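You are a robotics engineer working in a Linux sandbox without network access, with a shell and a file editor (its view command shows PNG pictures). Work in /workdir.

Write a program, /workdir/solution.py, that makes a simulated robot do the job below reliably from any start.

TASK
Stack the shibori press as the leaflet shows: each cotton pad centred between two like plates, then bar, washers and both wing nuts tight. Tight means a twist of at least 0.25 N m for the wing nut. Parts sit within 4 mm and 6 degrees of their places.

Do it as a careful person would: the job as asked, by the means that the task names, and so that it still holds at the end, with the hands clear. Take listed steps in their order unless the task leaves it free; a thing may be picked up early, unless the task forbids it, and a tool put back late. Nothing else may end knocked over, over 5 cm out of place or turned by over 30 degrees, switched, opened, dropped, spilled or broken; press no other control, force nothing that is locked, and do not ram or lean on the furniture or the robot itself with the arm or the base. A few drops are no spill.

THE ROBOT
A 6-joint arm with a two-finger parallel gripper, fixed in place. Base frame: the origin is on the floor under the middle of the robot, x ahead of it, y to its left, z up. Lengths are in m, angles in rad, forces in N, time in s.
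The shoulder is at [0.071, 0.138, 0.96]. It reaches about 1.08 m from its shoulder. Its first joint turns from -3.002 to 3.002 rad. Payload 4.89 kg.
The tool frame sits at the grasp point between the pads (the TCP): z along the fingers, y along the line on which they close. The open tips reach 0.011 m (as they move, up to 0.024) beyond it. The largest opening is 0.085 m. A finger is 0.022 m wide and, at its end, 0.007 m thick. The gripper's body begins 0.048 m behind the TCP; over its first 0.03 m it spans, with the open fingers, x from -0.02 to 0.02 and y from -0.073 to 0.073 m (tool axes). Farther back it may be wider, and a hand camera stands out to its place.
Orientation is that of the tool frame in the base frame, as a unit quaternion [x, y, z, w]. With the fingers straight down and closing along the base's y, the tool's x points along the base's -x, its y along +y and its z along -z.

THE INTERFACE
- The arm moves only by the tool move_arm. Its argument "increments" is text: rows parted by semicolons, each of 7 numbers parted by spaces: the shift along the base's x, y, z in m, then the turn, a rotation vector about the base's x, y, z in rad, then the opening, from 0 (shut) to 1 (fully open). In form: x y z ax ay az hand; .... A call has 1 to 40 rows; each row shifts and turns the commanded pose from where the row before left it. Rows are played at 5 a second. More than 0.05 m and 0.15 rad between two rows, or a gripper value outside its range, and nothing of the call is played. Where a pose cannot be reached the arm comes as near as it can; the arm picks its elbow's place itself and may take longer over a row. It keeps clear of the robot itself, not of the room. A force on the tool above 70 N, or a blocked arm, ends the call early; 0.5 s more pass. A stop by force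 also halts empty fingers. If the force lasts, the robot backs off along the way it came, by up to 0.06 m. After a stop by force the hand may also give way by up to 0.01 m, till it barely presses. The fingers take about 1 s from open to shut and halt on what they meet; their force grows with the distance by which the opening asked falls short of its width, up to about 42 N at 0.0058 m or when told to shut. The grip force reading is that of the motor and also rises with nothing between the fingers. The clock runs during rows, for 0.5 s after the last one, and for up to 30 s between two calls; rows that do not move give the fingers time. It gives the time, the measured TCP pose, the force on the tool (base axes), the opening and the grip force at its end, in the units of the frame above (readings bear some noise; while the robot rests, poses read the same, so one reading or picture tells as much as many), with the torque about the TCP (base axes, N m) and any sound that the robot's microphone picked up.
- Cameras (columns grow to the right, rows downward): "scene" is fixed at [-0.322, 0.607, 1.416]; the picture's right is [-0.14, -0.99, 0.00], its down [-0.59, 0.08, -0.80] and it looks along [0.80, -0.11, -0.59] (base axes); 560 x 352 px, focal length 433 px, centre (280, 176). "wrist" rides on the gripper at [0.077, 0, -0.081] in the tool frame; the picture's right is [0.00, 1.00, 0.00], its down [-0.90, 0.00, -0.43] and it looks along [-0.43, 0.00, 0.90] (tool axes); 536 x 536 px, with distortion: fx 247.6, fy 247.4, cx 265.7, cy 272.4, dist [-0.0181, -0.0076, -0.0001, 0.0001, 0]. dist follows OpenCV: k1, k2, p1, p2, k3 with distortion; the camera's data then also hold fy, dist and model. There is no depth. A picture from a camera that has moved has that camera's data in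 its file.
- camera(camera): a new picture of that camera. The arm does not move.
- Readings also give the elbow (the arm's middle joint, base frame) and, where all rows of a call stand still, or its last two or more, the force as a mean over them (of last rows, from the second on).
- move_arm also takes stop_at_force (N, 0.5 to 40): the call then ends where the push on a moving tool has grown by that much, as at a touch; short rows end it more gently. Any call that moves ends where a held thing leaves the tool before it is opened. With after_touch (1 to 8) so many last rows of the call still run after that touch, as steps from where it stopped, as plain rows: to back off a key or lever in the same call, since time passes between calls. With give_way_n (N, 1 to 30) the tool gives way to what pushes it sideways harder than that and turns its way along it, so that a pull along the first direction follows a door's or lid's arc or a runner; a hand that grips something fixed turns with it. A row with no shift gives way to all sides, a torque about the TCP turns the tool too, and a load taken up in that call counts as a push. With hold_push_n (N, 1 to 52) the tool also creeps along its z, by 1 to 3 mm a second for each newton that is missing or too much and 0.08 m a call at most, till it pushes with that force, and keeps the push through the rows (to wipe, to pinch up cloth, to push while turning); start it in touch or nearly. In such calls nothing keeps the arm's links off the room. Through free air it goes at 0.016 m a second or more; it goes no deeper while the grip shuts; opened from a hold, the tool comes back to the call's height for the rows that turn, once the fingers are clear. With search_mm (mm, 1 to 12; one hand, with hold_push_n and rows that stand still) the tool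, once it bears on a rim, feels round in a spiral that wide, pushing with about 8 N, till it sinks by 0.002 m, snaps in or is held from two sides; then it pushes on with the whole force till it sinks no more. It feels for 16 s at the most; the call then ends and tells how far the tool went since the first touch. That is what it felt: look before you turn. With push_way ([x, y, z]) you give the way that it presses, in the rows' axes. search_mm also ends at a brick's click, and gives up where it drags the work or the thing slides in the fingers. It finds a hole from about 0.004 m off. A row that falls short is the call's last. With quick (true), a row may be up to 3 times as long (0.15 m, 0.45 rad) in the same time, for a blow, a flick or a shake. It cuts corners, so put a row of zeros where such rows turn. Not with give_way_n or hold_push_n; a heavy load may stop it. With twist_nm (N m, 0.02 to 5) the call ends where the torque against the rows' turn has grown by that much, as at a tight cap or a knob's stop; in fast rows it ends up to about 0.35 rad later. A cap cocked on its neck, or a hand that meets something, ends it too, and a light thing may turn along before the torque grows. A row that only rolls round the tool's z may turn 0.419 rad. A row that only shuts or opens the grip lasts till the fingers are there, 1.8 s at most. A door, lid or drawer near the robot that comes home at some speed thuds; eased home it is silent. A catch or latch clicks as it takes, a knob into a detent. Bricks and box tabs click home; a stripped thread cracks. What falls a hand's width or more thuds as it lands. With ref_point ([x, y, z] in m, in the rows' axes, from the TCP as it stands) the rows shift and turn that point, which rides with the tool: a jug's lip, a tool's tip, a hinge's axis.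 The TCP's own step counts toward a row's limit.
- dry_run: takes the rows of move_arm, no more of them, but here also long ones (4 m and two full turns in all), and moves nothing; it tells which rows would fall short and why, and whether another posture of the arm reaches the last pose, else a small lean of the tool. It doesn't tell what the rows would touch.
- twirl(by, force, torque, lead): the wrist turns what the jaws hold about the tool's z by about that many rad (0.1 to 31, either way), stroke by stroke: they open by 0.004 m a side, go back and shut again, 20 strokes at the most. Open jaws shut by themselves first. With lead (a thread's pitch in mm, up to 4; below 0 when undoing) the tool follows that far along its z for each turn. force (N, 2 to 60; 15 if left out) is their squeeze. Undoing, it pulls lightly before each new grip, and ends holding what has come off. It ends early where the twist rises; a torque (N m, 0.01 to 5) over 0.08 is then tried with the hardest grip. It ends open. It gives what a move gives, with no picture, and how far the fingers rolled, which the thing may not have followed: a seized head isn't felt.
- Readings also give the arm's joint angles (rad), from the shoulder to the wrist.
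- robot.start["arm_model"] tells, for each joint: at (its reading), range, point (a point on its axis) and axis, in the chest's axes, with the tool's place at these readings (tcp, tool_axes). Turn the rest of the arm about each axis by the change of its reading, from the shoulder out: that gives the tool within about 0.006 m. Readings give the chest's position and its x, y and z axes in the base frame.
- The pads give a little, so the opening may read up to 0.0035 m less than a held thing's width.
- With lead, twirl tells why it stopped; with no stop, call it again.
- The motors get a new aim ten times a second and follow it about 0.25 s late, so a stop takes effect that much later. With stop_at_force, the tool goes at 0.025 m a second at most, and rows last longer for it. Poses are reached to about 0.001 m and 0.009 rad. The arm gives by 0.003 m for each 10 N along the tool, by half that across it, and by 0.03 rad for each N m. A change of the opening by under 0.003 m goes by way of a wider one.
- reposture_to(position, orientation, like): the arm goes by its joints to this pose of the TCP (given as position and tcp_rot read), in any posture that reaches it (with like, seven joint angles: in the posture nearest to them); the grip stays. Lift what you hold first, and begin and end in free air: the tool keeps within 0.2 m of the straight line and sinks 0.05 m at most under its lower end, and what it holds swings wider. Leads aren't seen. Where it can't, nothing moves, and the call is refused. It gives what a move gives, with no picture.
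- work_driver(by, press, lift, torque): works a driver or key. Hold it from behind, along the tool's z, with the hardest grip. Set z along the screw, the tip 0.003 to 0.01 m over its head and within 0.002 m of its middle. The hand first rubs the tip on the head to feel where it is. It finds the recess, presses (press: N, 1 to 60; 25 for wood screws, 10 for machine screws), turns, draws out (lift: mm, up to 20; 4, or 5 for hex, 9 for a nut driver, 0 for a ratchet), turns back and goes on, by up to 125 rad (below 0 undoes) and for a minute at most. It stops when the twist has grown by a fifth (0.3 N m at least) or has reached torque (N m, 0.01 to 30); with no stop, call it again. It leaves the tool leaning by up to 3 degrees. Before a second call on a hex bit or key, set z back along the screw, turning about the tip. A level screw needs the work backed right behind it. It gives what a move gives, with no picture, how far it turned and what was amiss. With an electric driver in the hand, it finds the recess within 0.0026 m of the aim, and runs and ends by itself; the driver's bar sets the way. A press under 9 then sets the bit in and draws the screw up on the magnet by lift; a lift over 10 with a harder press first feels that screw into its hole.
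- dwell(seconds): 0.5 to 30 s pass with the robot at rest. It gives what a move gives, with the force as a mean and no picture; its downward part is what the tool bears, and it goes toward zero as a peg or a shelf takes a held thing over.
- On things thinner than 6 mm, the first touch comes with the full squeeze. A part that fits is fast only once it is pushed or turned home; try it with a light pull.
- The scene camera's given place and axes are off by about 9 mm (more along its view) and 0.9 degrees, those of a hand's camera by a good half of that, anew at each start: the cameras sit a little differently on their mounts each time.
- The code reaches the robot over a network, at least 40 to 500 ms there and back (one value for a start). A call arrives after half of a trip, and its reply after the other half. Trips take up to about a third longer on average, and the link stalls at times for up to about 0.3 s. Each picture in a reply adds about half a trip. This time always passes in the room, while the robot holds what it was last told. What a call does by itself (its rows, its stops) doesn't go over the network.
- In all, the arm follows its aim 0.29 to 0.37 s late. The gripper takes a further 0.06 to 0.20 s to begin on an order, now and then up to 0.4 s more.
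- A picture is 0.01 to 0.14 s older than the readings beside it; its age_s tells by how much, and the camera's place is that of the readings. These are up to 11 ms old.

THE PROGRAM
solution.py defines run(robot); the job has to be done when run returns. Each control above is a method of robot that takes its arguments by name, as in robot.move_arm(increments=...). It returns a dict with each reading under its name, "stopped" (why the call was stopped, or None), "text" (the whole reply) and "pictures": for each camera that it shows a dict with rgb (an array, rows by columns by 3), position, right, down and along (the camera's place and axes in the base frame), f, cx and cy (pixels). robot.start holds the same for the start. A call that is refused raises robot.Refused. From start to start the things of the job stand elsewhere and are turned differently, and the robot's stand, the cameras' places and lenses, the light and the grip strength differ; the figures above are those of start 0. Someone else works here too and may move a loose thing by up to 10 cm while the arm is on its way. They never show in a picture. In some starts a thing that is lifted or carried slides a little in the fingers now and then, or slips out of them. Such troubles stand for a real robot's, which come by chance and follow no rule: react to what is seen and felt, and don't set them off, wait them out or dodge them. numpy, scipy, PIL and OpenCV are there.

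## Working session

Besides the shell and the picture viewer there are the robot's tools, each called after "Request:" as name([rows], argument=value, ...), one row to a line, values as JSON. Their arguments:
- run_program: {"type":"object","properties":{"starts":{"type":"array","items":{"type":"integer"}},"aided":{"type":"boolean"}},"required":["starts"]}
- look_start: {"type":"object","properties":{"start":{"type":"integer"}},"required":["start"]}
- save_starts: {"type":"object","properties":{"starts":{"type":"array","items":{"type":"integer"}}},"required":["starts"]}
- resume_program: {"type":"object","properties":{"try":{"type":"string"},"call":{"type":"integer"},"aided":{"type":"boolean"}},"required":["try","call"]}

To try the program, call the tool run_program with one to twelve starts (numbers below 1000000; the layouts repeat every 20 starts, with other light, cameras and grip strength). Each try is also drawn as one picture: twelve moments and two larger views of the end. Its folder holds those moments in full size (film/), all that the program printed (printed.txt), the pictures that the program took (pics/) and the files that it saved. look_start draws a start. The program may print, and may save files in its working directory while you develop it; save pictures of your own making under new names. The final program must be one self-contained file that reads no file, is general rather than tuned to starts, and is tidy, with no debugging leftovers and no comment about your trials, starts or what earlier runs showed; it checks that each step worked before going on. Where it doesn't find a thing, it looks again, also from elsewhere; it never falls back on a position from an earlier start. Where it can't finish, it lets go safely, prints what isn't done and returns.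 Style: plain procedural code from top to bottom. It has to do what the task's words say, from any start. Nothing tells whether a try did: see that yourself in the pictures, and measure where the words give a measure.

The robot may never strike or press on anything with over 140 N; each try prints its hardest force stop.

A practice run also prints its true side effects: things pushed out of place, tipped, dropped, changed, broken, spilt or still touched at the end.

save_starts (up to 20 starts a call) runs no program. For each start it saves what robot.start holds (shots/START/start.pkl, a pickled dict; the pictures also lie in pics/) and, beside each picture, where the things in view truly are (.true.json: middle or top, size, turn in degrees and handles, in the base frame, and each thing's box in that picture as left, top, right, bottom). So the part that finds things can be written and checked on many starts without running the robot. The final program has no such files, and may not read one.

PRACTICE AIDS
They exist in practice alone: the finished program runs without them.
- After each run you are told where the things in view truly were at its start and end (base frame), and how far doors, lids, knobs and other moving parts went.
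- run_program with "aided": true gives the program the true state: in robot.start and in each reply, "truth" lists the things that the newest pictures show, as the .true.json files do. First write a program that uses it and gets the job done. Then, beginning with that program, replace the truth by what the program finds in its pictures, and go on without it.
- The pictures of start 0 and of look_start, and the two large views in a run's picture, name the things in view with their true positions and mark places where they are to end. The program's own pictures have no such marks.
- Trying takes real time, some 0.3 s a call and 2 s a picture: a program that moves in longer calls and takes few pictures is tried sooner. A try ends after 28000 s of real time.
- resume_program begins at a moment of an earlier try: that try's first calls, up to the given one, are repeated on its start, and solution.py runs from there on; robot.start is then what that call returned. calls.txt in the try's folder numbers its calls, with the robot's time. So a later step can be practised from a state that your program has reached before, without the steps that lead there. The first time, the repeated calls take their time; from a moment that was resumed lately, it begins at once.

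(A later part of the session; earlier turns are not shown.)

```bash
cd /workdir && ls dev && wc -l dev/main.py solution.py && cat dev/drop.py dev/b2.py dev/tail.py
```

```text
a.png
all.txt
b.png
b1.py
b2.py
build.sh
col.py
core.py
drop.py
ed.py
exp.py
lib0.py
m0.png
m1.png
main.py
main_v1.py
main_v2.py
main_v3.py
mont.py
motion.py
mounts.pkl
off.py
resume.py
sc.py
t1.py
t10.py
t11.py
t12.py
t2.py
t3.py
t4.py
t5.py
t6.py
t7.py
t8.py
t9.py
tail.py
tl.py
util.py
vis0.py
  1311 dev/main.py
  1428 solution.py
  2739 total


# ---- practice only: let parts fall on the way
_drops = dict(_DROPS)
_rng = None
_place0 = place
def place(index):
    global _rng
    if _rng is None: _rng = np.random.default_rng(_SEED + int(abs(room.press.p[0]) * 1e6) % 1000)
    if _drops.get(index, 0) > 0:
        _drops[index] -= 1
        p, R = tool_for(place_of(index), room.level + ROD_HEIGHT + 0.02)
        f = _rng.uniform(*_SPAN)
        a, b = overhead(arm.p, arm.R), overhead(p, R)
        q = a[0] + max(f, 0) * (b[0] - a[0])
        w = wrist_turn(*a) + max(f, 0) * (wrist_turn(*b) - wrist_turn(*a))
        real = play
        def cut(steps, rest=0, **k):
            rows = [[*st, 0.0] for st in steps]
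            for r in rows[-1:]: r[6] = min(1, (arm.reading['finger_gap'] + 0.008) / FULL_GAP)
            rows = rows[-39:] + [[0] * 6 + [rows[-1][6]]]
            note(arm.robot.move_arm(increments='; '.join(' '.join('%.6f' % v for v in r) for r in rows)))
            return False
        move(a)
        globals()['play'] = cut
        try: move((q, turn((bearing(q) + w - yaw_of(a[1] @ DOWN)) * UP) @ a[1]))
        finally: globals()['play'] = real
        fingers(0)
        _log('DROPPED', index, 'f%.2f' % f, arm.p * 1e3)
        return False
    return _place0(index)
_DROPS={12:4}; _SEED=1; _SPAN=(0.1,0.9)
def body():
    _rewind(12)
    global run_down
    run_down=lambda *a: None
    stack_next()
    look()


# ---- development logging
import pickle as _pk, time as _tm
np.set_printoptions(suppress=True, linewidth=220, precision=1)
_views = []
_lines = []
def _t(it):
    if it is None: return 'None'
    return '%s(%.1f %.1f %.1f y%.1f t%.1f s%.2f)' % (it.kind, *(it.p * 1e3), np.degrees(yaw_of(it.R)), np.degrees(tilt_of(it.R)), it.support)
def _log(*a):
    _lines.append(' '.join(['%6.1f' % arm.reading['clock'], *map(str, a)]))
def _hook(name, after):
    f = globals()[name]
    def g(*a, **k):
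        r = f(*a, **k); after(r, *a, **k); return r
    globals()[name] = g
def _state():
    r = arm.reading
    return 'p%s F%s M%s gap%.1f %s' % (arm.p * 1e3, np.array(r['contact_force']), r['moment'], r['finger_gap'] * 1e3, (r['stopped'] or '')[:60])
def _held():
    h = arm.held
    return 'none' if not h else '%s rot%s' % (h.p * 1e3, np.degrees(rotvec(DOWN @ h.R)))
def _look(r, *a, **k):
    c = SimpleNamespace(**vars(r)); c.image = np.clip(np.round(r.image), 0, 255).astype(np.uint8)
    _views.append(c); _log('   pic', len(_views) - 1)
_hook('look', _look)
_hook('find_bench', lambda r: _log('bench', room.centre * 1e3, np.degrees(room.yaw)))
_hook('calibrate', lambda r: _log('mount', room.mount * 1e3, 'bench', room.centre * 1e3))
_hook('find_press', lambda r, v, o: _log('PRESS', _t(room.press)))
_hook('take_stock', lambda r, v: _log('STOCK', *map(_t, room.loose)))
_hook('confirmed', lambda r, it, v, o=(): _log('   conf', _t(it), r) if len(v) <= 4 and room.press else None)
_hook('pick', lambda r, it, s: _log('pick' if r else 'PICK FAILED', _t(it), _state(), _held()))
_hook('measure_held', lambda r, v: _log('  held' if r else '  HELD NOT SEEN', _held(), 's%.2f' % v.held.support))
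_hook('press_unmoved', lambda r, v, o: None if r else _log('  PRESS MOVED'))
_hook('settle', lambda r, p, R, *a, **k: _log('   settle', (p - arm.p) * 1e3, np.degrees(rotvec(R @ arm.R.T)), _state()))
_hook('lower', lambda r, *a: _log('   lower', r, _state()))
_hook('enter_rods', lambda r, *a, **k: _log('  entered' if r else '  NOT ENTERED', _state()))
_hook('place', lambda r, i: _log('place' if r else 'PLACE FAILED', i, _state(), 'z-goal %.1f' % ((held_part().p[2] - place_of(i).p[2]) * 1e3)))
_hook('inspect', lambda r, g: _log('inspect', len(room.stack), _t(r), None if r is None else (room.press.R.T @ (r.p - g.p) * 1e3, bool(in_place(r, g)))))
_hook('twist', lambda r: _log('   twist %.3f wrist %.2f' % (r, wrist_turn(arm.p, arm.R))))
_hook('roll', lambda r, a, *b, **k: _log('   roll %.2f w%.2f' % (a, wrist_turn(arm.p, arm.R)), _state()) if a < 0 else None)
_hook('run_down', lambda r, n, *a: _log('run_down', _t(n), _state()))
_hook('tighten', lambda r, n, *a: _log('tighten', r, _t(n), _state()))
_hook('find_again', lambda r, k, n: _log('AGAIN', k, n, *map(_t, room.loose)))
_hook('lump', lambda r, k, v, c, h, cell: _log('  lump', k, len(r), r.mean(0) * 1e3 if len(r) else None))
_hook('examine', lambda r, k, s, h, n: _log('  EXAMINE', k, s * 1e3, len(_views) - 4, _t(r), [_t(x) for x in h]))
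_hook('pinch_pose', lambda r, it, w: _log('  pinch_pose', _t(it), r[0] * 1e3, r[1][:, 2] * 100, 'gap %.1f' % (r[2] * 1e3)))
_hook('pinch', lambda r, it, w: _log('PINCH', r, _state()))
_hook('pad_shifted', lambda r: _log('pad_shifted', r))
for _n in ('grip_nut', 'set_aside', 'regrip'):
    _hook(_n, lambda r, *a, _n=_n: _log(_n, r, _state()))
_hook('play', lambda r, *a, **k: _log('   STOP', arm.reading['stopped'][:100]) if not r and not k else None)
_hook('note', lambda r, reading: _log('   SOUND', reading.get('sound')) if reading.get('sound') else None)
_run = run
def run(robot):
    try:
        _run(robot)
    finally:
        open('log.txt', 'w').write('\n'.join(_lines) + '\n')
        _pk.dump(dict(views=_views, room=vars(room), arm={k: v for k, v in vars(arm).items() if k != 'robot'}), open('log.pkl', 'wb'))
        print('end', arm.reading['clock'], [l[:24] for l in _lines if 'FAILED' in l or 'NOT ' in l or 'MOVED' in l][:8])
```

```bash
cd /workdir && sed -n 1,480p dev/main.py
```

```text
"""Stacks the shibori press: plates and pads on the two rods, then bar, washers and wing nuts.

Every part is found and measured by fitting a model of its edges to the hand camera's pictures.
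Lengths are in m, angles in rad. A thing's pose (p, R) is that of the middle of its underside.
"""
from itertools import product
from types import SimpleNamespace

import cv2
import numpy as np
from scipy import ndimage
from scipy.spatial import ConvexHull, cKDTree
from scipy.spatial.transform import Rotation

# The leaflet's order, from the bottom up: the part and its place along the press.
ROD = 0.07
ORDER = [('red', 0), ('pad', 0), ('red', 0), ('yellow', 0), ('pad', 0), ('yellow', 0),
         ('green', 0), ('pad', 0), ('green', 0), ('bar', 0),
         ('washer', -ROD), ('washer', ROD), ('nut', -ROD), ('nut', ROD)]
PLATES = ('red', 'yellow', 'green')
PLATE_LENGTH = 0.17        # as it looks from afar, with its thickness
REST_HEIGHT = 0.009        # of the rests that plates and washers are laid out on
BOARD_HEIGHT = 0.005       # over the table
SLAB_HEIGHT = 0.022
ROD_HEIGHT = 0.15
THREAD_START = 0.014       # a nut slides this far down a rod before its thread takes
LEAD = 0.00125 / (2 * np.pi)   # of the thread, in m per rad
HUB = 0.016                # a wing nut's diameter without its wings
SNUG = 0.2                 # the twist that ends a nut's free run, in N m
STAGES = (0.07, 0.15, 0.5)     # the twists that the nuts are tightened to, one after the other
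COMPLIANCE = 0.00015       # of the arm, sideways, in m per N
FULL_GAP = 0.0853
FINGER = 0.011             # half a finger's width
STEEP = 0.35               # a part that is tilted more is laid flat before it is stacked
CARRY_HEIGHT = 0.205       # of the tool over the bench

# How far a fit may shift (x, y, z) and turn (about x, y, z) a thing.
FLAT = [0.05, 0.05, 1e-5, 1e-5, 1e-5, 1.0]
LEVEL = [0.05, 0.05, 0.02, 1e-5, 1e-5, 1.0]
LOOSE = [0.05, 0.05, 0.02, 0.1, 0.1, 1.0]

UP = np.array([0.0, 0.0, 1.0])
DOWN = np.diag([-1.0, 1.0, -1.0])

arm = SimpleNamespace()    # the robot, its last readings and what it holds
room = SimpleNamespace()   # what has been seen so far


# ---------------------------------------------------------------- geometry

def turn(vector):
    return Rotation.from_rotvec(vector).as_matrix()


def rotvec(R):
    return Rotation.from_matrix(R).as_rotvec()


def wrap(angle, period=2 * np.pi):
    return (angle + period / 2) % period - period / 2


def heading(angle):
    return np.array([np.cos(angle), np.sin(angle), 0.0])


def yaw_of(R):
    return np.arctan2(R[1, 0] - R[0, 1], R[0, 0] + R[1, 1])


def tilt_of(R):
    return np.arccos(np.clip(R[2, 2], -1, 1))


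def unit(v):
    return v / np.maximum(np.linalg.norm(v, axis=-1, keepdims=True), 1e-12)


def apart(a, b):
    """The level distance between two points."""
    return np.hypot(a[0] - b[0], a[1] - b[1])


def ring(radius, x=0.0, corners=32):
    a = (np.arange(corners) + 0.5) * 2 * np.pi / corners
    return np.stack([x + radius * np.cos(a), radius * np.sin(a)], 1)


def oblong(length, width, x=0.0):
    return np.array([[1, 1], [-1, 1], [-1, -1], [1, -1]]) * [length / 2, width / 2] + [x, 0]


def prism(outline, low, high):
    return np.array([[x, y, z] for z in (low, high) for x, y in outline])


def faces(corners):
    """The planes (normal, offset) that bound a convex solid."""
    return np.unique(ConvexHull(corners).equations.round(7) + 0.0, axis=0)


def posed(planes, p, R):
    normals = planes[:, :3] @ R.T
    return np.c_[normals, planes[:, 3] - normals @ p]


def outside(planes, points):
    """About how far each point lies outside a convex solid."""
    return (points @ planes[:, :3].T + planes[:, 3]).max(1)


def hidden(planes, points, eye):
    """Which points a convex solid hides from the eye."""
    a = points @ planes[:, :3].T + planes[:, 3]
    b = planes[:, :3] @ eye + planes[:, 3]
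    t = a / np.where(a == b, 1e-12, a - b)
    enter = np.where(a > 0, np.where(b > 0, 2.0, t), 0.0).max(1)
    leave = np.where((b > 0) & (a <= 0), t, 1.0).min(1)
    return enter < leave


# ---------------------------------------------------------------- the parts and the hand

def model(solids, holes, top, spacing=0.003, **facts):
    """Samples the edges of a part made of convex solids, with round holes in its top face."""
    planes = [faces(solid) for solid in solids]
    rows = []
    for k, corners in enumerate(solids):
        hull = ConvexHull(corners)
        for i, neighbours in enumerate(hull.neighbors):
            for j in neighbours[neighbours > i]:
                n1, n2 = hull.equations[[i, j], :3]
                a, b = corners[np.intersect1d(hull.simplices[i], hull.simplices[j])]
                count = int(np.ceil(np.linalg.norm(b - a) / spacing)) if n1 @ n2 < 0.9999 else 0
                rows += [[*(a + (s + 0.5) / count * (b - a)), *unit(b - a), *n1, *n2, k] for s in range(count)]
    for x, radius in holes:
        for a in np.arange(16) * np.pi / 8:
            rows.append([*([x, 0, top] + radius * heading(a)), *heading(a + np.pi / 2), *UP, *-heading(a), -1])
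    rows = np.array(rows)
    for k, solid in enumerate(planes):
        rows = rows[np.isin(rows[:, 12], (k, -1)) | (outside(solid, rows[:, :3]) > 1e-4)]
    return SimpleNamespace(solids=solids, planes=planes, holes=holes, top=top, points=rows[:, :3],
                           tangents=rows[:, 3:6], normals=rows[:, 6:12].reshape(-1, 2, 3), owner=rows[:, 12],
                           small=np.abs(rows[:, :2]).max() < 0.03, **facts)


def plate(middle, **facts):
    solids = [prism(oblong(0.1657, 0.0217), 0.0004, 0.008), prism(middle, 0.0004, 0.008)]
    return model(solids, [(-ROD, 0.005), (ROD, 0.005)], 0.008, height=0.008, tips=0.001, enough=0.5, **facts)


# The solids follow the edges as they are seen, just inside the parts' bevels.
# colour: ranges of log(red / green), log(blue / green) and log(brightness), all against the board's grey.
# width, yaws, tips: the grip's opening, its turns against the part, the fingertips' height on the part.
# enough: the share of its edges that must show in the pictures.
WING = [(0.006, 0.002), (0.0193, 0.011), (0.0193, 0.017), (0.018, 0.02), (0.012, 0.019), (0.006, 0.01)]
WINGS = [np.array([[side * x, y, z] for x, z in WING for y in (-0.002, 0.002)]) for side in (-1, 1)]
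RODS = [prism(ring(0.0038, x, 16), 0.0214, 0.1494) for x in (-ROD, ROD)]
KINDS = {
    'red': plate(np.array([[0.0447, 0], [0, 0.0288], [-0.0447, 0], [0, -0.0288]]), name='red diamond plate',
                 colour=((0.25, 2), (-0.3, 0.5), (-3, 0.5)), width=0.0488, yaws=(0.572, -0.572)),
    'yellow': plate(ring(0.0279, corners=48), name='yellow round plate',
                    colour=((-0.25, 0.25), (-3, -0.3), (-0.5, 2)), width=0.056, yaws=(0,)),
    'green': plate(oblong(0.0517, 0.0517), name='green square plate',
                   colour=((-2, -0.2), (-2, -0.03), (-1.2, 1)), width=0.052, yaws=(0,)),
    'pad': model([prism(oblong(0.0993, 0.0553), 0, 0.0137)], [], 0.0137, name='cotton pad', height=0.014,
                 colour=((-0.2, 0.04), (-0.02, 0.25), (0.14, 2)), width=0.056, yaws=(0,), tips=0.002, enough=0.55),
    'bar': model([prism(oblong(0.1796, 0.0356), 0, 0.014)], [(-ROD, 0.005), (ROD, 0.005)], 0.014, name='bar',
                 height=0.014, colour=((0.09, 0.35), (-0.5, -0.11), (-0.8, 0.5)), width=0.036, yaws=(0,),
                 tips=0.002, enough=0.55),
    'washer': model([prism(ring(0.012), 0.0004, 0.003)], [(0, 0.0043)], 0.003, name='washer', height=0.003,
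                    colour=((-0.2, 0.08), (-0.1, 0.3), (-0.9, 2)), width=0.024, yaws=np.arange(6) * np.pi / 6,
                    tips=-0.0005, enough=0.45),
    'nut': model([prism(ring(0.008, corners=24), 0, 0.01)] + WINGS, [(0, 0.0041)], 0.01, 0.0015, name='wing nut',
                 height=0.02, colour=((-0.08, 0.45), (-2, -0.25), (-1.6, 0.8)), width=0.039, yaws=(np.pi / 2,),
                 tips=0.0105, enough=0.45),
    'base': model([prism(oblong(0.1992, 0.1092), 0, 0.0214)] + RODS, [], 0.0214, 0.004, name='press base',
                  colour=((-0.2, 0.06), (-0.03, 0.3), (-0.9, 2)), enough=0.35),
    'rods': model(RODS, [], 0.0214, enough=0.45),
    'rests': model([prism(oblong(0.006, 0.05, x), 0, REST_HEIGHT) for x in (-0.054, 0.054)], [], REST_HEIGHT),
    'leaflet': model([np.array([[x, y, z] for x in (-0.26, 0.26) for y, z in ((0.19, 0), (0.36, 0.25), (0.4, 0))])],
                     [], 0.25, 0.03),
}
ALIKE = {'pad': ('base',), 'nut': ('yellow', 'bar'), 'yellow': ('nut',)}   # other things of about the same colour


def thing(kind, p, R):
    return SimpleNamespace(kind=kind, p=np.array(p, float), R=R, support=0.0)


def solids_of(item):
    return [posed(planes, item.p, item.R) for planes in KINDS[item.kind].planes]


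def points_of(item):
    return item.p + KINDS[item.kind].points @ item.R.T


def tip_reach(gap):
    """How far the fingertips reach beyond the tool's point; they swing on arcs."""
    return 0.011 + 0.05715 * (np.sqrt(1 - (gap / 0.1143 - 0.11) ** 2) - 0.772)


def hand_corners(gap):
    """The wrist, the camera, the box opposite it, the gripper's body, and both fingers with their links."""
    tip, g = tip_reach(gap), gap / 2
    solids = [prism(oblong(0.09, 0.09), -0.3, -0.12), prism(oblong(0.038, 0.036, 0.08), -0.2, -0.078),
              prism(oblong(0.032, 0.032, -0.044), -0.2, -0.083), prism(oblong(0.04, 0.15), -0.075, -0.055)]
    finger = [(g, tip + 0.001), (g + 0.009, tip + 0.001), (g + 0.018, tip - 0.045), (g, tip - 0.045)]
    link = [(g, tip - 0.04), (g + 0.02, tip - 0.035), (g + 0.036, tip - 0.062), (0.075, -0.07), (0, -0.07)]
    for outline, half in ((finger, 0.0125), (link, 0.021)):
        solids += [np.array([[x, side * y, z] for x in (-half, half) for y, z in outline]) for side in (-1, 1)]
    return solids


def hand_solids(gap, p, R):
    return [posed(faces(solid), p, R) for solid in hand_corners(gap)]


def surroundings():
    return [room.press] + room.stack + room.loose + room.fixtures


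def clearance(gap, p, R, things):
    """How far the hand in that pose stays from the things."""
    points, corners = np.vstack([points_of(other) for other in things]), p + np.vstack(hand_corners(gap)) @ R.T
    return min([outside(planes, points).min() for planes in hand_solids(gap, p, R)]
               + [outside(planes, corners).min() for other in things for planes in solids_of(other)])


# ---------------------------------------------------------------- moving

def note(reading):
    arm.reading = reading
    arm.p = np.array(reading['position'])
    arm.R = Rotation.from_quat(reading['tcp_rot']).as_matrix()


def measure_arm(start):
    """Takes from the arm's model the lengths that bound its reach."""
    links = start['arm_model']
    points, across, along = np.array(links['point']), np.array(links['axis'][1]), np.array(links['tool_axes'][2])
    to_tool = np.array(links['tcp']) - points[5]
    arm.pivot = np.array(start['chest position']) + points[0]
    arm.stretch = sum(np.linalg.norm(np.cross(points[b] - points[a], across)) for a, b in ((1, 3), (3, 4))) - 0.004
    arm.side = (points[5] - points[0]) @ across
    arm.hand = to_tool @ along
    arm.knuckle = np.linalg.norm(np.cross(to_tool, along))


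def hand(yaw, lean=0.0):
    """The tool pointing down, with its camera looking towards yaw."""
    return turn(yaw * UP) @ turn([0, -lean, 0]) @ DOWN


def bearing(p):
    """The hand's yaw at which the wrist joint is in the middle of its range."""
    d = p - arm.pivot
    return np.arctan2(d[1], d[0]) - np.arcsin(min(1.0, arm.side / np.hypot(d[0], d[1])))


def wrist_turn(p, R):
    return wrap(yaw_of(R @ DOWN) - bearing(p))


def reachable(p, R):
    d = p - arm.hand * R[:, 2] - arm.pivot
    out = np.sqrt(max(d[0] ** 2 + d[1] ** 2 - arm.side ** 2, 0)) - arm.knuckle
    return np.hypot(out, d[2]) < arm.stretch


def within_reach(p, R):
    p = np.array(p, float)
    inward = unit((arm.pivot - p) * [1, 1, 0])
    while not reachable(p, R) and apart(p, arm.pivot) > 0.3:
        p += 0.004 * inward
    return p


def play(steps, rest=0, **options):
    """Plays shifts and turns, then rests; False if something stopped the arm."""
    rows = [[*step, arm.gap / FULL_GAP] for step in [*steps] + [[0] * 6] * rest]
    for first in range(0, len(rows), 40):
        text = '; '.join(' '.join('%.6f' % value for value in row) for row in rows[first:first + 40])
        note(arm.robot.move_arm(increments=text, **options))
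        if arm.reading['stopped']:
            return False
    return True


def move(*poses, step=0.04, rest=1, **options):
    """Goes through the poses in straight lines, turning the way that keeps the wrist in its range."""
    p, R, steps = arm.p, arm.R, []
    for end, end_R in poses:
        begin = p
        yaws = [bearing(q) + wrist_turn(q, Q) for q, Q in ((p, R), (end, end_R))]
        leans = [rotvec(turn(-yaw * UP) @ Q @ DOWN) for yaw, Q in zip(yaws, (R, end_R))]
        swing = np.hypot(yaws[1] - yaws[0], np.linalg.norm(leans[1] - leans[0]))
        count = int(max(1, np.ceil(max(np.linalg.norm(end - begin) / step, swing / 0.135))))
        for s in np.arange(1, count + 1) / count:
            q = begin + s * (end - begin)
            Q = turn(np.interp(s, (0, 1), yaws) * UP) @ turn(leans[0] + s * (leans[1] - leans[0])) @ DOWN
            steps.append([*(q - p), *rotvec(Q @ R.T)])
            p, R = q, Q
    return play(steps, rest, **options)


def overhead(p, R):
    """The pose over p in which the hand, and what it holds, pass over the rods."""
    hanging = -(points_of(arm.held) @ R[2]).min() if arm.held else 0.0
    height = room.level + max(CARRY_HEIGHT, ROD_HEIGHT + hanging + 0.02)
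    return within_reach([p[0], p[1], max(p[2], height)], R), R


def travel(p, R):
    """Goes up, across and, feeling its way, down to the pose; False if it did not get there."""
    p = within_reach(p, R)
    above = overhead(p, R)
    if not move(overhead(arm.p, arm.R), above, rest=2):
        return False
    if above[0][2] > p[2] + 0.001:
        move((p, R), step=0.005, rest=2, stop_at_force=8)
    return np.linalg.norm(arm.p - p) < 0.01


def settle(p, R, lever=0.02, tolerance=0.0005):
    """Trims the pose until points within lever of the tool are on their marks."""
    for _ in range(5):
        shift, swing = p - arm.p, rotvec(R @ arm.R.T)
        if np.hypot(*shift[:2]) + lever * abs(swing[2]) < tolerance and abs(shift[2]) < 0.0008:
            return
        if np.linalg.norm(shift) > 0.01 or np.linalg.norm(swing) > 0.1:
            return
        play([0.6 * np.r_[shift, swing]], rest=1)


def lower(height, step, force):
    """Goes straight down to that height; True if the tool met something on the way."""
    drop = arm.p[2] - height
    count = int(np.ceil(drop / step))
    return count > 0 and not play([[0, 0, -drop / count, 0, 0, 0]] * count, stop_at_force=force)


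def fingers(gap):
    arm.gap = min(gap, FULL_GAP)
    play([], rest=3)


def gripping(kind):
    return -0.005 < arm.reading['finger_gap'] - KINDS[kind].width < 0.003


def held_part():
    return thing(arm.held.kind, arm.p + arm.R @ arm.held.p, arm.R @ arm.held.R)


def let_go():
    """Opens a little, draws back and rises until the fingers are over the rods."""
    if arm.gap == 0:
        fingers(arm.reading['finger_gap'] + 0.012)
    arm.held = None
    top = room.level + CARRY_HEIGHT
    if arm.p[2] < top:
        move((arm.p - min(0.03, top - arm.p[2]) * arm.R[:, 2], arm.R), step=0.008, rest=0)
        move(overhead(arm.p, arm.R), step=0.02)


# ---------------------------------------------------------------- pictures

def look(camera='wrist'):
    """A new picture, with what is needed to project into it."""
    reply = arm.robot.camera(camera=camera)
    picture = reply['pictures'][camera]
    return view_of(picture, camera == 'wrist')


def view_of(picture, on_hand):
    view = SimpleNamespace(
        image=cv2.GaussianBlur(picture['rgb'].astype(np.float32), (0, 0), 0.6), on_hand=on_hand,
        eye=np.array(picture['position']), axes=np.array([picture[k] for k in ('right', 'down', 'along')]).T,
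        f=np.array([picture['f'], picture.get('fy', picture['f'])]), middle=np.array([picture['cx'], picture['cy']]),
        dist=picture.get('dist', np.zeros(5)), screens=[], held=None)
    view.grey = np.median(view.image, (0, 1))
    if on_hand:
        view.screens = hand_solids(arm.reading['finger_gap'], arm.p, arm.R)[3:]
        if arm.held:
            view.held = held_part()
        uv, seen = in_sight(view, bench_grid(room.centre, (0.37, 0.13), 0.01))
        view.grey = np.median(sample(view, uv)[seen], 0) if seen.sum() > 30 else room.grey
    return view


def camera_of(view):
    """The camera's place and axes, corrected for how it really sits on the hand."""
    if not view.on_hand:
        return view.eye, view.axes
    return view.eye + view.axes @ room.mount[:3], view.axes @ turn(room.mount[3:])


def pixels(view, points):
    eye, axes = camera_of(view)
    d = (points - eye) @ axes
    x, y = [d[..., k] / np.maximum(d[..., 2], 1e-3) for k in (0, 1)]
    k1, k2, p1, p2, k3 = view.dist
    r2 = np.minimum(x * x + y * y, 3.0)
    gain = 1 + r2 * (k1 + r2 * (k2 + r2 * k3))
    return np.stack([x * gain + 2 * p1 * x * y + p2 * (r2 + 2 * x * x),
                     y * gain + 2 * p2 * x * y + p1 * (r2 + 2 * y * y)], -1) * view.f + view.middle


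def sample(view, uv):
    uv = uv.astype(np.float32)
    return cv2.remap(view.image, uv[..., 0], uv[..., 1], cv2.INTER_CUBIC, borderMode=cv2.BORDER_REPLICATE)


def in_sight(view, points, item=None, others=()):
    """The pixels of points (of the item), and which of them neither the hand nor other things hide."""
    eye, _ = camera_of(view)
    uv = pixels(view, points)
    seen = (uv >= 6).all(-1) & (uv < np.array(view.image.shape[1::-1]) - 7).all(-1)
    lifted = points + 0.002 * unit(eye - points)
    things = [other for other in (view.held, *others) if other and other is not item]
    for planes in view.screens + [planes for other in things for planes in solids_of(other)]:
        seen[seen] = ~hidden(planes - [0, 0, 0, 0.0005], lifted[seen], eye)
    return uv, seen


def bench_grid(centre, half, cell):
    along, across = np.meshgrid(*[np.arange(-h, h, cell) for h in half])
    return centre + along[..., None] * heading(room.yaw) + across[..., None] * heading(room.yaw + np.pi / 2)


def likeness(kind, view, rgb):
    """From 0 to 1: how well colours suit that kind of part in redness, blueness and brightness."""
    tint = np.log((room.grey if view.on_hand else view.grey) + 10)
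    r, g, b = np.moveaxis(np.log(np.maximum(rgb, 0) + 10) - tint, -1, 0)
    features = (r - g, b - g, g + tint[1] - np.log(view.grey[1] + 10))
    return np.array([np.clip(0.5 + np.minimum(x - low, high - x) / soft, 0, 1)
                     for x, (low, high), soft in zip(features, KINDS[kind].colour, (0.06, 0.06, 0.15))])


# ---------------------------------------------------------------- fitting models to pictures

def visible_edges(view, item, others):
    """Points and directions of the item's outlines and creases that this view should show."""
    m = KINDS[item.kind]
    eye = (camera_of(view)[0] - item.p) @ item.R
    to_eye = unit(eye - m.points)
    facing = np.einsum('nij,nj->ni', m.normals, to_eye)
    front = facing > 0
    sharp = (m.normals[:, 0] * m.normals[:, 1]).sum(1) < 0.5
    keep = front.any(1) & (sharp | ~front.all(1)) & ((m.owner >= 0) | front[:, 0])
    for k, planes in enumerate(m.planes):
        keep &= ~((np.maximum(m.owner, 0) != k) & hidden(planes, m.points + 0.0003 * to_eye, eye))
    # The lower edge of a side that is only a pixel or two wide merges with its upper edge.
    narrow = facing.max(1) * m.top * view.f[0] / np.linalg.norm(eye - m.points, axis=1) < 3
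    keep &= ~(narrow & (m.normals[:, :, 2].min(1) < -0.99))
    points = item.p + m.points[keep] @ item.R.T
    seen = in_sight(view, points, item, others)[1]
    return points[seen], m.tangents[keep][seen] @ item.R.T


def edge_offsets(view, points, tangents, reach):
    """Looks across each expected edge: its pixels per m of shift, the offset found, and a weight."""
    uv = pixels(view, points)
    slope = np.stack([pixels(view, points + 1e-4 * axis) - uv for axis in np.eye(3)], 1) / 1e-4
    along = unit(np.einsum('nk,nkj->nj', tangents, slope))
    across = along[:, ::-1] * [1, -1]
    steps = np.arange(-reach - 1, reach + 1.01, 0.25)
    strips = [sample(view, (uv + k * along)[:, None] + steps[:, None] * across[:, None]) for k in (-1, 0, 1)]
    mean = sum(strips) / 3
    rise = np.linalg.norm(mean[:, 4:] - mean[:, :-4], axis=2)
    sideways = np.linalg.norm(strips[2] - strips[0], axis=2)[:, 3:-3] / 2
    a, b, c = rise[:, :-2], rise[:, 1:-1], rise[:, 2:]
    offset = steps[3:-3] + 0.125 * (a - c) / np.minimum(a - 2 * b + c, -1e-6)
    peak = (b >= a) & (b > c) & (b > 1.2 * sideways)
    offset = np.where(peak, offset, 0)
    strength = peak * b / (mean.mean((1, 2))[:, None] + 30)
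    merit = strength ** 2.5 / (strength ** 2 + 0.04 ** 2) * np.exp(-0.5 * (offset / (0.6 * reach)) ** 2)
    best = np.arange(len(points)), merit.argmax(1)
```

```bash
cd /workdir && sed -n 480,900p dev/main.py
```

```text
    best = np.arange(len(points)), merit.argmax(1)
    return np.einsum('nkj,nj->nk', slope, across), offset[best], strength[best] ** 2 / (strength[best] ** 2 + 0.06 ** 2)


def fit(items, views, slack, others=(), calibrate=False, reaches=(9, 7, 5, 3, 2, 2)):
    """Moves the items (and the camera on its mount) until their edges lie on those in the views."""
    n = 6 * len(items)
    prior = np.r_[np.tile(slack, len(items)), [0.01] * 3 + [0.02] * 3 if calibrate else [1e-7] * 6] ** -2.0
    moved = np.zeros(n + 6)
    for reach in reaches:
        found = []
        for i, item in enumerate(items):
            item.support = 0.0
            for view in views:
                points, tangents = visible_edges(view, item, others)
                if len(points) < 12:
                    continue
                eye, axes = camera_of(view)
                slope, offset, weight = edge_offsets(view, points, tangents, reach)
                rows = np.zeros((len(points), n + 6))
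                rows[:, 6 * i:6 * i + 6] = np.c_[slope, np.cross(points - item.p, slope)]
                rows[:, n:] = -np.c_[slope @ axes, np.cross(points - eye, slope) @ axes]
                found.append((rows, offset, weight, np.full(len(points), i)))
        if not found:
            return
        rows, offset, weight, whose = map(np.concatenate, zip(*found))
        step = np.zeros(n + 6)
        for scale in reach * np.array([0.6, 0.4, 0.25, 0.2]):
            trust = weight / (1 + ((offset - rows @ step) / scale) ** 2) ** 2
            step = np.linalg.solve(rows.T @ (trust[:, None] * rows) + np.diag(prior),
                                   rows.T @ (trust * offset) - prior * moved)
        moved += step
        room.mount = room.mount + step[n:]
        agreement = weight * np.exp(-0.5 * ((offset - rows @ step) / 0.7) ** 2)
        for i, item in enumerate(items):
            item.p = item.p + step[6 * i:6 * i + 3]
            item.R = turn(step[6 * i + 3:6 * i + 6]) @ item.R
            item.support = agreement[whose == i].sum() / max((whose == i).sum(), 0.15 * len(KINDS[item.kind].points))


def measure(item, views, heights, others):
    """The item fitted to the views: lying level at one of the heights, unless another pose suits it clearly better."""
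    free = thing(item.kind, item.p, item.R)
    fit([free], views, LOOSE, others)
    eye, _ = camera_of(views[0])
    best = free
    for height in heights:
        start = min(item, free, key=lambda guess: abs(guess.p[2] - height))
        if abs(start.p[2] - height) < 0.008 and tilt_of(start.R) < STEEP:
            p = eye + (start.p - eye) * (height - eye[2]) / (start.p[2] - eye[2])
            flat = thing(item.kind, p, turn(yaw_of(start.R) * UP))
            fit([flat], views, FLAT, others)
            if flat.support > best.support * (0.8 if best is free else 1):
                best = flat
    return best


def on_a_rod(item):
    """Whether a rod would pass through the item where it has no hole."""
    for x in (-ROD, ROD) if room.press and item.kind != 'base' else ():
        rod = room.press.p + room.press.R @ [x, 0, 0]
        point = np.r_[rod[:2], item.p[2] + KINDS[item.kind].top / 2]
        holes = [item.p + item.R @ [hole, 0, 0] for hole, _ in KINDS[item.kind].holes]
        inside = any(outside(planes, point[None])[0] < 0 for planes in solids_of(item))
        if inside and point[2] < rod[2] + ROD_HEIGHT and all(apart(hole, rod) > 0.006 for hole in holes):
            return True
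    return False


def confirmed(item, views, others=()):
    """Whether the fitted item shows enough of its edges and its own colour, and could lie there."""
    m = KINDS[item.kind]
    if item.support < m.enough or item.kind in ('base', 'rods'):
        return item.support >= m.enough
    rim = m.points[(m.owner >= 0) & (np.abs(m.points[:, 2] - m.top) < 1e-4)]
    face = item.p + np.vstack([rim * [k, k, 1] for k in (0.75, 0.5, 0.25)[:1 if m.small else 3]]) @ item.R.T
    shares = []
    for view in views:
        uv, seen = in_sight(view, face, item, others)
        shares += list(likeness(item.kind, view, sample(view, uv[None])[0])[:2].prod(0)[seen])
    return len(shares) > 0 and np.mean(shares) > 0.4 and not on_a_rod(item)


def edge_field(image):
    """The edges' doubled direction, which is the same from dark to light and back, and their energy."""
    gx, gy = [cv2.Sobel(image, cv2.CV_32F, *d, scale=1 / 8).reshape(*image.shape[:2], -1) for d in ((1, 0), (0, 1))]
    return np.dstack([(gx * gx - gy * gy).sum(2), (2 * gx * gy).sum(2)]), (gx * gx + gy * gy).sum(2)[..., None]


def stencil(kind, yaw, cell):
    """The part from above: its edge field, and its face against its surroundings."""
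    m = KINDS[kind]
    n = int(np.linalg.norm(m.points[:, :2], axis=1).max() / cell) + 5
    fine = np.zeros((8 * n + 4, 8 * n + 4), np.float32)
    shapes = [(solid, 1) for solid in m.solids] + [(prism(ring(r, x), 0, 0), 0) for x, r in m.holes]
    for corners, value in shapes:
        outline = np.round((corners @ turn(yaw * UP).T)[:, :2] / cell * 4 + 4 * n + 1.5).astype(np.int32)
        cv2.fillConvexPoly(fine, cv2.convexHull(outline), value)
    face = cv2.resize(fine, (2 * n + 1, 2 * n + 1), interpolation=cv2.INTER_AREA)
    field, energy = edge_field(cv2.GaussianBlur(face, (0, 0), 0.8))
    size = np.sqrt(energy) + 1e-6
    border = cv2.dilate(face, np.ones((7, 7))) - face
    contrast = 0 if kind in ('washer', 'base') else 0.4
    return np.dstack([field / size / size.sum(), 0.7 * face / face.sum() - contrast * border / border.sum()])


def search(kind, views, centre, half, count, others=()):
    """The likeliest poses of a part lying level with centre, from the views merged into one map."""
    m = KINDS[kind]
    cell = 0.0012 if m.small else 0.0025
    grid = bench_grid(centre + m.top * UP, half, cell)
    total, weights = np.zeros(grid.shape), np.full((*grid.shape[:2], 1), 1e-3)
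    for view in views:
        uv, seen = in_sight(view, grid, None, others)
        rgb = sample(view, uv)
        field, energy = edge_field(np.log(np.maximum(rgb, 0) + 30))
        ray = camera_of(view)[0] - grid
        weight = cv2.erode(seen.astype(np.float32), np.ones((3, 3))) * (0.3 * ray[..., 2] / (ray * ray).sum(2)) ** 3
        total += weight[..., None] * np.dstack([field / (energy + 0.02 ** 2), likeness(kind, view, rgb).prod(0)])
        weights += weight[..., None]
    n = len(stencil(kind, 0, cell)) // 2
    merged = np.pad(total / weights, ((n, n), (n, n), (0, 0))).astype(np.float32)
    yaws = np.linspace(0, np.pi, {'washer': 1, 'nut': 18}.get(kind, 48), endpoint=False)
    scores = np.array([cv2.matchTemplate(merged, stencil(kind, yaw, cell).astype(np.float32), cv2.TM_CCORR)
                       for yaw in yaws])
    best, found = scores.max(0), []
    for _ in range(count):
        at = np.unravel_index(best.argmax(), best.shape)
        yaw = room.yaw + yaws[scores[:, at[0], at[1]].argmax()]
        found.append(thing(kind, grid[at] - m.top * UP, turn(yaw * UP)))
        best[np.linalg.norm(grid - grid[at], axis=2) < (0.015 if m.small else 0.035)] = -1
    return found


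def candidates(goal, view, reach, others):
    """Fits of a part at or near where it should be, the best first; lying as expected counts in a fit's favour."""
    guesses = [goal] + search(goal.kind, [view], goal.p, (reach, reach), 2)
    found = [measure(guess, [view], [goal.p[2]], others) for guess in guesses]
    for item in found:
        item.support += 0.15 * in_place(item, goal)
    return sorted(found, key=lambda item: -item.support)


def in_place(item, goal):
    swing = 0 if KINDS[item.kind].small else wrap(yaw_of(item.R) - yaw_of(goal.R), np.pi)
    lean = np.arccos(min(1.0, item.R[:, 2] @ goal.R[:, 2]))
    return (apart(item.p, goal.p) < 0.0025 and abs(item.p[2] - goal.p[2]) < 0.0035 and abs(swing) < 0.05
            and lean < (0.25 if KINDS[item.kind].small else 0.07))


def detect(kind, views, count, levels, slack):
    """Up to count loose parts of that kind on the bench, the best seen first."""
    others = [room.press] + room.stack if room.press and kind != 'base' else room.stack
    guesses = [guess for level in levels
               for guess in search(kind, views, room.centre + level * UP, (0.55, 0.3), count + 1)]
    for guess in guesses:
        fit([guess], views, slack, others, reaches=(6, 4, 3, 2, 2))
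    found = []
    for guess in sorted(guesses, key=lambda item: -item.support):
        known = [item for item in found + room.stack if item.kind == kind]
        if all(np.linalg.norm(guess.p - item.p) > 0.012 for item in known) and confirmed(guess, views, others):
            found.append(guess)
    return found[:count]


# ---------------------------------------------------------------- finding things

def view_from(target, height, yaw, lean=0.0, ahead=0.04):
    """A picture of the target with the camera that high over the bench."""
    R = hand(yaw, lean)
    eye = np.array([target[0], target[1], room.level + height]) - (ahead + height * np.tan(lean)) * heading(yaw)
    travel(eye - R @ arm.eye, R)
    return look()


def frame_bench(points):
    """Lays the bench's middle and long direction through the plates; its left is room.yaw + pi."""
    along = np.linalg.svd(points[:, :2] - points[:, :2].mean(0))[2][0]
    room.yaw = bearing(points.mean(0)) - np.pi / 2
    room.yaw += wrap(np.arctan2(along[1], along[0]) - room.yaw, np.pi)
    axes = turn(room.yaw * UP)
    room.level = np.median(points[:, 2]) - REST_HEIGHT
    room.centre = axes @ ((points @ axes).min(0) + (points @ axes).max(0)) / 2
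    room.centre[2] = room.level


def plates_from_afar(view):
    """Rough places of the plates in the scene picture; their length tells how far away they are."""
    blobs = []
    for kind in PLATES:
        count, labels = cv2.connectedComponents((likeness(kind, view, view.image).prod(0) > 0.5).astype(np.uint8))
        areas = np.bincount(labels.ravel())
        for label in sorted(range(1, count), key=lambda k: -areas[k])[:2]:
            uv = np.argwhere(labels == label)[:, ::-1]
            rays = np.c_[(uv - view.middle) / view.f, np.ones(len(uv))] @ view.axes.T
            rays /= -rays[:, 2:]
            width, length = sorted(cv2.minAreaRect(rays[:, :2].astype(np.float32))[1])
            if len(uv) > 120 and 1.8 * width < length < 4 * width:
                blobs.append((rays.mean(0), PLATE_LENGTH / length))
    drop = np.median([own for _, own in blobs]) if blobs else 0
    return np.array([view.eye + drop * ray for ray, own in blobs if abs(own - drop) < 0.2 * drop])


def find_bench():
    """Finds the plates in the scene picture, swinging the arm aside if it hides them."""
    for swing in (0.0, 0.4, -0.8, 1.2):
        if swing:
            aside = turn(swing * UP)
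            move((arm.pivot + aside @ (arm.p - arm.pivot), aside @ arm.R))
        points = plates_from_afar(look('scene'))
        if len(points) >= 3 and np.ptp(points, axis=0).max() > 0.25:
            frame_bench(points - KINDS['red'].top * UP)
            return
    raise RuntimeError('the plates are not in sight')


def calibrate():
    """Looks at the plates from many sides to learn how the camera sits on the hand; returns the views."""
    out = room.yaw + np.pi / 2
    for swing in (0.0, 0.5, -0.5):
        views = [view_from(room.centre, 0.42, out + swing)]
        room.grey = views[0].grey
        plates = [item for kind in PLATES for item in detect(kind, views, 2, [REST_HEIGHT], LEVEL)]
        if len(plates) >= 5:
            break
    else:
        raise RuntimeError('the plates are not in sight')
    frame_bench(np.array([item.p for item in plates]))
    out = room.yaw + np.pi / 2
    for along, swing, lean in ((-0.25, 0, 0), (-0.23, 0.6, 0), (-0.23, 1.4, 0), (-0.22, -1.4, 0.35), (0, 0, -0.3),
                               (0.25, 0, 0), (0.23, -1.4, 0), (0.22, 1.4, 0.35)):
        views.append(view_from(room.centre + along * heading(room.yaw), 0.3 - 0.05 * lean, out + swing, lean))
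        fit(plates, views, LEVEL, calibrate=True, reaches=(12, 9, 6, 4, 2))
    frame_bench(np.array([item.p for item in plates]))
    plates = [item for kind in PLATES for item in detect(kind, views, 2, [REST_HEIGHT], LEVEL)]
    if len(plates) < 4:
        raise RuntimeError('the hand camera could not be calibrated')
    fit(plates, views, LEVEL, calibrate=True, reaches=(3, 2, 2))
    frame_bench(np.array([item.p for item in plates]))
    return views


def sweep(round_number):
    """New pictures of the whole bench, from other places in each round."""
    out = room.yaw + np.pi / 2
    swing = (0.0, 0.9, -0.9)[round_number % 3]
    views = []
    for across, height, yaw, order in ((-0.05, 0.3, out + swing, 1), (0.08, 0.34, out - 0.5 - swing, -1)):
        for along in (-0.32, 0.0, 0.32)[::order]:
            target = room.centre + along * heading(room.yaw) + across * heading(out)
            views.append(view_from(target, height, yaw))
    return views


def find_press(views, riders):
    """Finds the base in the views, or in new ones, and measures its rods from three sides; the riders move with it."""
    for round_number in range(4):
        for press in detect('base', views, 1, [0.0], FLAT):
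            side = bearing(press.p) + wrap(yaw_of(press.R) + np.pi / 2 - bearing(press.p), np.pi)
            close = [view_from(press.p, 0.285, side + swing, ahead=0.07) for swing in (-1.0, 0.0, 1.0)]
            fit([press], close, FLAT, reaches=(5, 3, 2))
            rods = thing('rods', press.p, press.R)
            fit([rods], close, FLAT, reaches=(3, 2, 2))
            if confirmed(press, close) and confirmed(rods, close):
                yaw = yaw_of(room.press.R) if room.press else room.yaw
                press.p, press.R = rods.p, turn((yaw + wrap(yaw_of(rods.R) - yaw, np.pi)) * UP)
                for item in riders:
                    shift = press.R @ room.press.R.T
                    item.p, item.R = press.p + shift @ (item.p - room.press.p), shift @ item.R
                room.press = press
                return
        views = sweep(round_number)
    raise RuntimeError('the press base was not found')


def press_unmoved(view, riders):
    """Whether the view shows the base where it was measured."""
    press = thing('base', room.press.p, room.press.R)
    fit([press], [view], FLAT, riders, reaches=(5, 3, 2, 2))
    swing = wrap(yaw_of(press.R) - yaw_of(room.press.R))
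    return press.support > 0.25 and apart(press.p, room.press.p) < 0.002 and abs(swing) < 0.025


def still_to_do():
    return [kind for kind, _ in ORDER[len(room.stack):]]


def take_stock(views):
    """Finds the parts as they are laid out, and from them the rests and the leaflet's stand."""
    for kind in dict.fromkeys(still_to_do()):
        level = REST_HEIGHT if kind in PLATES + ('washer',) else 0.0
        room.loose += detect(kind, views, still_to_do().count(kind), [level], FLAT)
    room.loose.sort(key=lambda item: apart(item.p, room.press.p))
    room.fixtures = [thing('rests', item.p - REST_HEIGHT * UP, item.R) for item in room.loose if item.kind in PLATES]
    room.fixtures.append(thing('leaflet', room.centre, turn(room.yaw * UP)))


def resting_heights():
    """Where a part can lie level: on the table, the board, the rests, the base or the stack."""
    return [room.level + height for height in (-BOARD_HEIGHT, 0, REST_HEIGHT, SLAB_HEIGHT)] + [
        place_of(len(room.stack)).p[2]]


def lump(kind, views, centre, half, cell):
    """The points of the biggest lump of space that has the kind's colour from every side and is no known thing."""
    centre = np.r_[centre[:2], room.level]
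    grid = bench_grid(centre, half, cell)[:, :, None] + np.arange(0, 0.16, cell)[:, None] * UP
    known = [room.press] + room.stack + room.loose
    marks = []
    for view in views:
        eye, axes = camera_of(view)
        mark = cv2.dilate((likeness(kind, view, view.image).prod(0) > 0.5).astype(np.uint8), np.ones((3, 3))) * 2
        for other in known:
            if other.kind in (kind, *ALIKE.get(kind, ())) and (other.p - eye) @ axes[:, 2] > 0.12:
                for solid in KINDS[other.kind].solids:
                    outline = cv2.convexHull(pixels(view, other.p + solid @ other.R.T).astype(np.int32))
                    cv2.polylines(cv2.fillConvexPoly(mark, outline, 1), [outline], True, 1, 7)
        u, v = np.moveaxis(np.clip(pixels(view, grid) + 0.5, 0, np.array(mark.shape[::-1]) - 1).astype(int), -1, 0)
        marks.append(mark[v, u])
    likely = (np.array(marks) == 2).sum(0) >= 2
    votes = np.zeros(likely.shape)
    for view, mark in zip(views, marks):
        votes[likely] += np.array([-2, 0, 1])[mark[likely]] * in_sight(view, grid[likely], None, known)[1]
    labels, count = ndimage.label(votes >= 2, np.ones((3, 3, 3)))
    return grid[labels == 1 + np.bincount(labels.ravel())[1:].argmax()] if count else np.zeros((0, 3))


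def tumbled(kind, points):
    """Poses of a part that lies along those points, rolled any way."""
    if len(points) < 10:
        return []
    along = np.linalg.svd(points - points.mean(0), full_matrices=False)[2][0]
    across = unit(np.cross(UP, along))
    R = np.array([along, across, np.cross(along, across)]).T
    rolls = np.arange(-2.1, 2.2, 0.35) if kind == 'nut' else np.arange(-1.4, 1.6, 0.35)
    poses = [R @ turn([roll, 0, 0]) for roll in rolls]
    return [thing(kind, points.mean(0) - KINDS[kind].height / 2 * Q[:, 2], Q) for Q in poses]


def examine(kind, spot, hints, round_number):
    """Looks at a spot from four sides for a part of that kind that lies there any way up; returns it or None."""
    out = room.yaw + np.pi / 2 + (0.0, 0.25, -0.25)[round_number % 3]
    views = [view_from(spot, 0.29, out + swing, ahead=ahead)
             for swing, ahead in ((0, 0.0), (1.3, 0.17), (0, 0.17), (-1.3, 0.17))]
    known = [room.press] + room.stack + room.loose
    guesses = list(hints)
    for height in resting_heights()[1:]:
        guesses += search(kind, views, np.r_[spot[:2], height], (0.14, 0.14), 2, known)
    if kind != 'washer':
        guesses += tumbled(kind, lump(kind, views, spot, (0.14, 0.14), 0.003))
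    for guess in guesses:
        fit([guess], views, LOOSE, known)
    for guess in sorted(guesses, key=lambda item: -item.support)[:4]:
        item = measure(guess, views, resting_heights(), known)
        if confirmed(item, views, known) and is_new(item):
            return item
    return None


def is_new(item):
    """Whether the item is none of the known parts, and lies neither in one of them nor in the table."""
    points = points_of(item)
    return points[:, 2].min() > room.level - BOARD_HEIGHT - 0.004 and not any(
        other.kind == item.kind and np.linalg.norm(item.p - other.p) < 0.006
        or any(outside(planes, points).min() < -0.0035 for planes in solids_of(other))
        for other in [room.press] + room.stack + room.loose)


def find_again(kind, round_number):
    """Looks the bench over for a part of that kind that has moved or fallen, and notes what else has moved."""
    arm.gap = FULL_GAP
    views = sweep(round_number)
    if not press_unmoved(views[1], room.stack):
        find_press(views, room.stack)
    seen = [item for sort in dict.fromkeys(still_to_do())
            for item in detect(sort, views, still_to_do().count(sort), [0.0, REST_HEIGHT], LOOSE)]
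    room.loose = [old for old in room.loose
                  if any(item.kind == old.kind and apart(item.p, old.p) < 0.006 for item in seen)]
    strays = [item for item in seen if is_new(item)]
    room.loose += [item for item in strays if item.kind != kind]
    strays = [item for item in strays if item.kind == kind]
    spots = [item.p for item in strays]
    points = lump(kind, views, room.centre, (0.55, 0.3), 0.006) if kind != 'washer' else []
    for spot in [points.mean(0)] * (len(points) > 0) + [room.press.p]:
        if all(apart(spot, other) > 0.06 for other in spots):
            spots.append(spot)
    for spot in spots:
        item = examine(kind, spot, [item for item in strays if apart(item.p, spot) < 0.1], round_number)
        if item:
            room.loose.insert(0, item)
        if not missing(kind):
            return


def missing(kind):
    return sum(item.kind == kind for item in room.loose) < still_to_do().count(kind)


# ---------------------------------------------------------------- picking up

def floor_under(item):
    """The height of the board, or of the table if the item has left the board."""
    on_board = points_of(item)[:, 2].min() > room.level - BOARD_HEIGHT / 2
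    return room.level if on_board else room.level - BOARD_HEIGHT


def grip_pose(item, shift):
    """The square grip on the item that is in reach, keeps clearest of other things and turns the wrist least."""
    m = KINDS[item.kind]
    level = turn(yaw_of(item.R) * UP) if tilt_of(item.R) < (0.15 if m.small else 0.03) else item.R
    options = []
    for yaw, half, aside in product(m.yaws, (0, np.pi), (0, -0.006, 0.006) if m.small else (0,)):
        R = level @ hand(yaw + half)
        sag = FINGER * abs(R[2, 0]) + (m.width / 2 + 0.012) * abs(R[2, 1])
        tips = max(m.tips, floor_under(item) + 0.0007 + sag - item.p[2])
        p = item.p + (tips + tip_reach(m.width)) * level[:, 2] + (shift + aside) * R[:, 0]
        wrist = abs(wrist_turn(p, R))
        if wrist > 2.6:
            continue
        if apart(p, arm.p) < 0.03:
            wrist += 2 * np.linalg.norm(rotvec(R @ arm.R.T))
```

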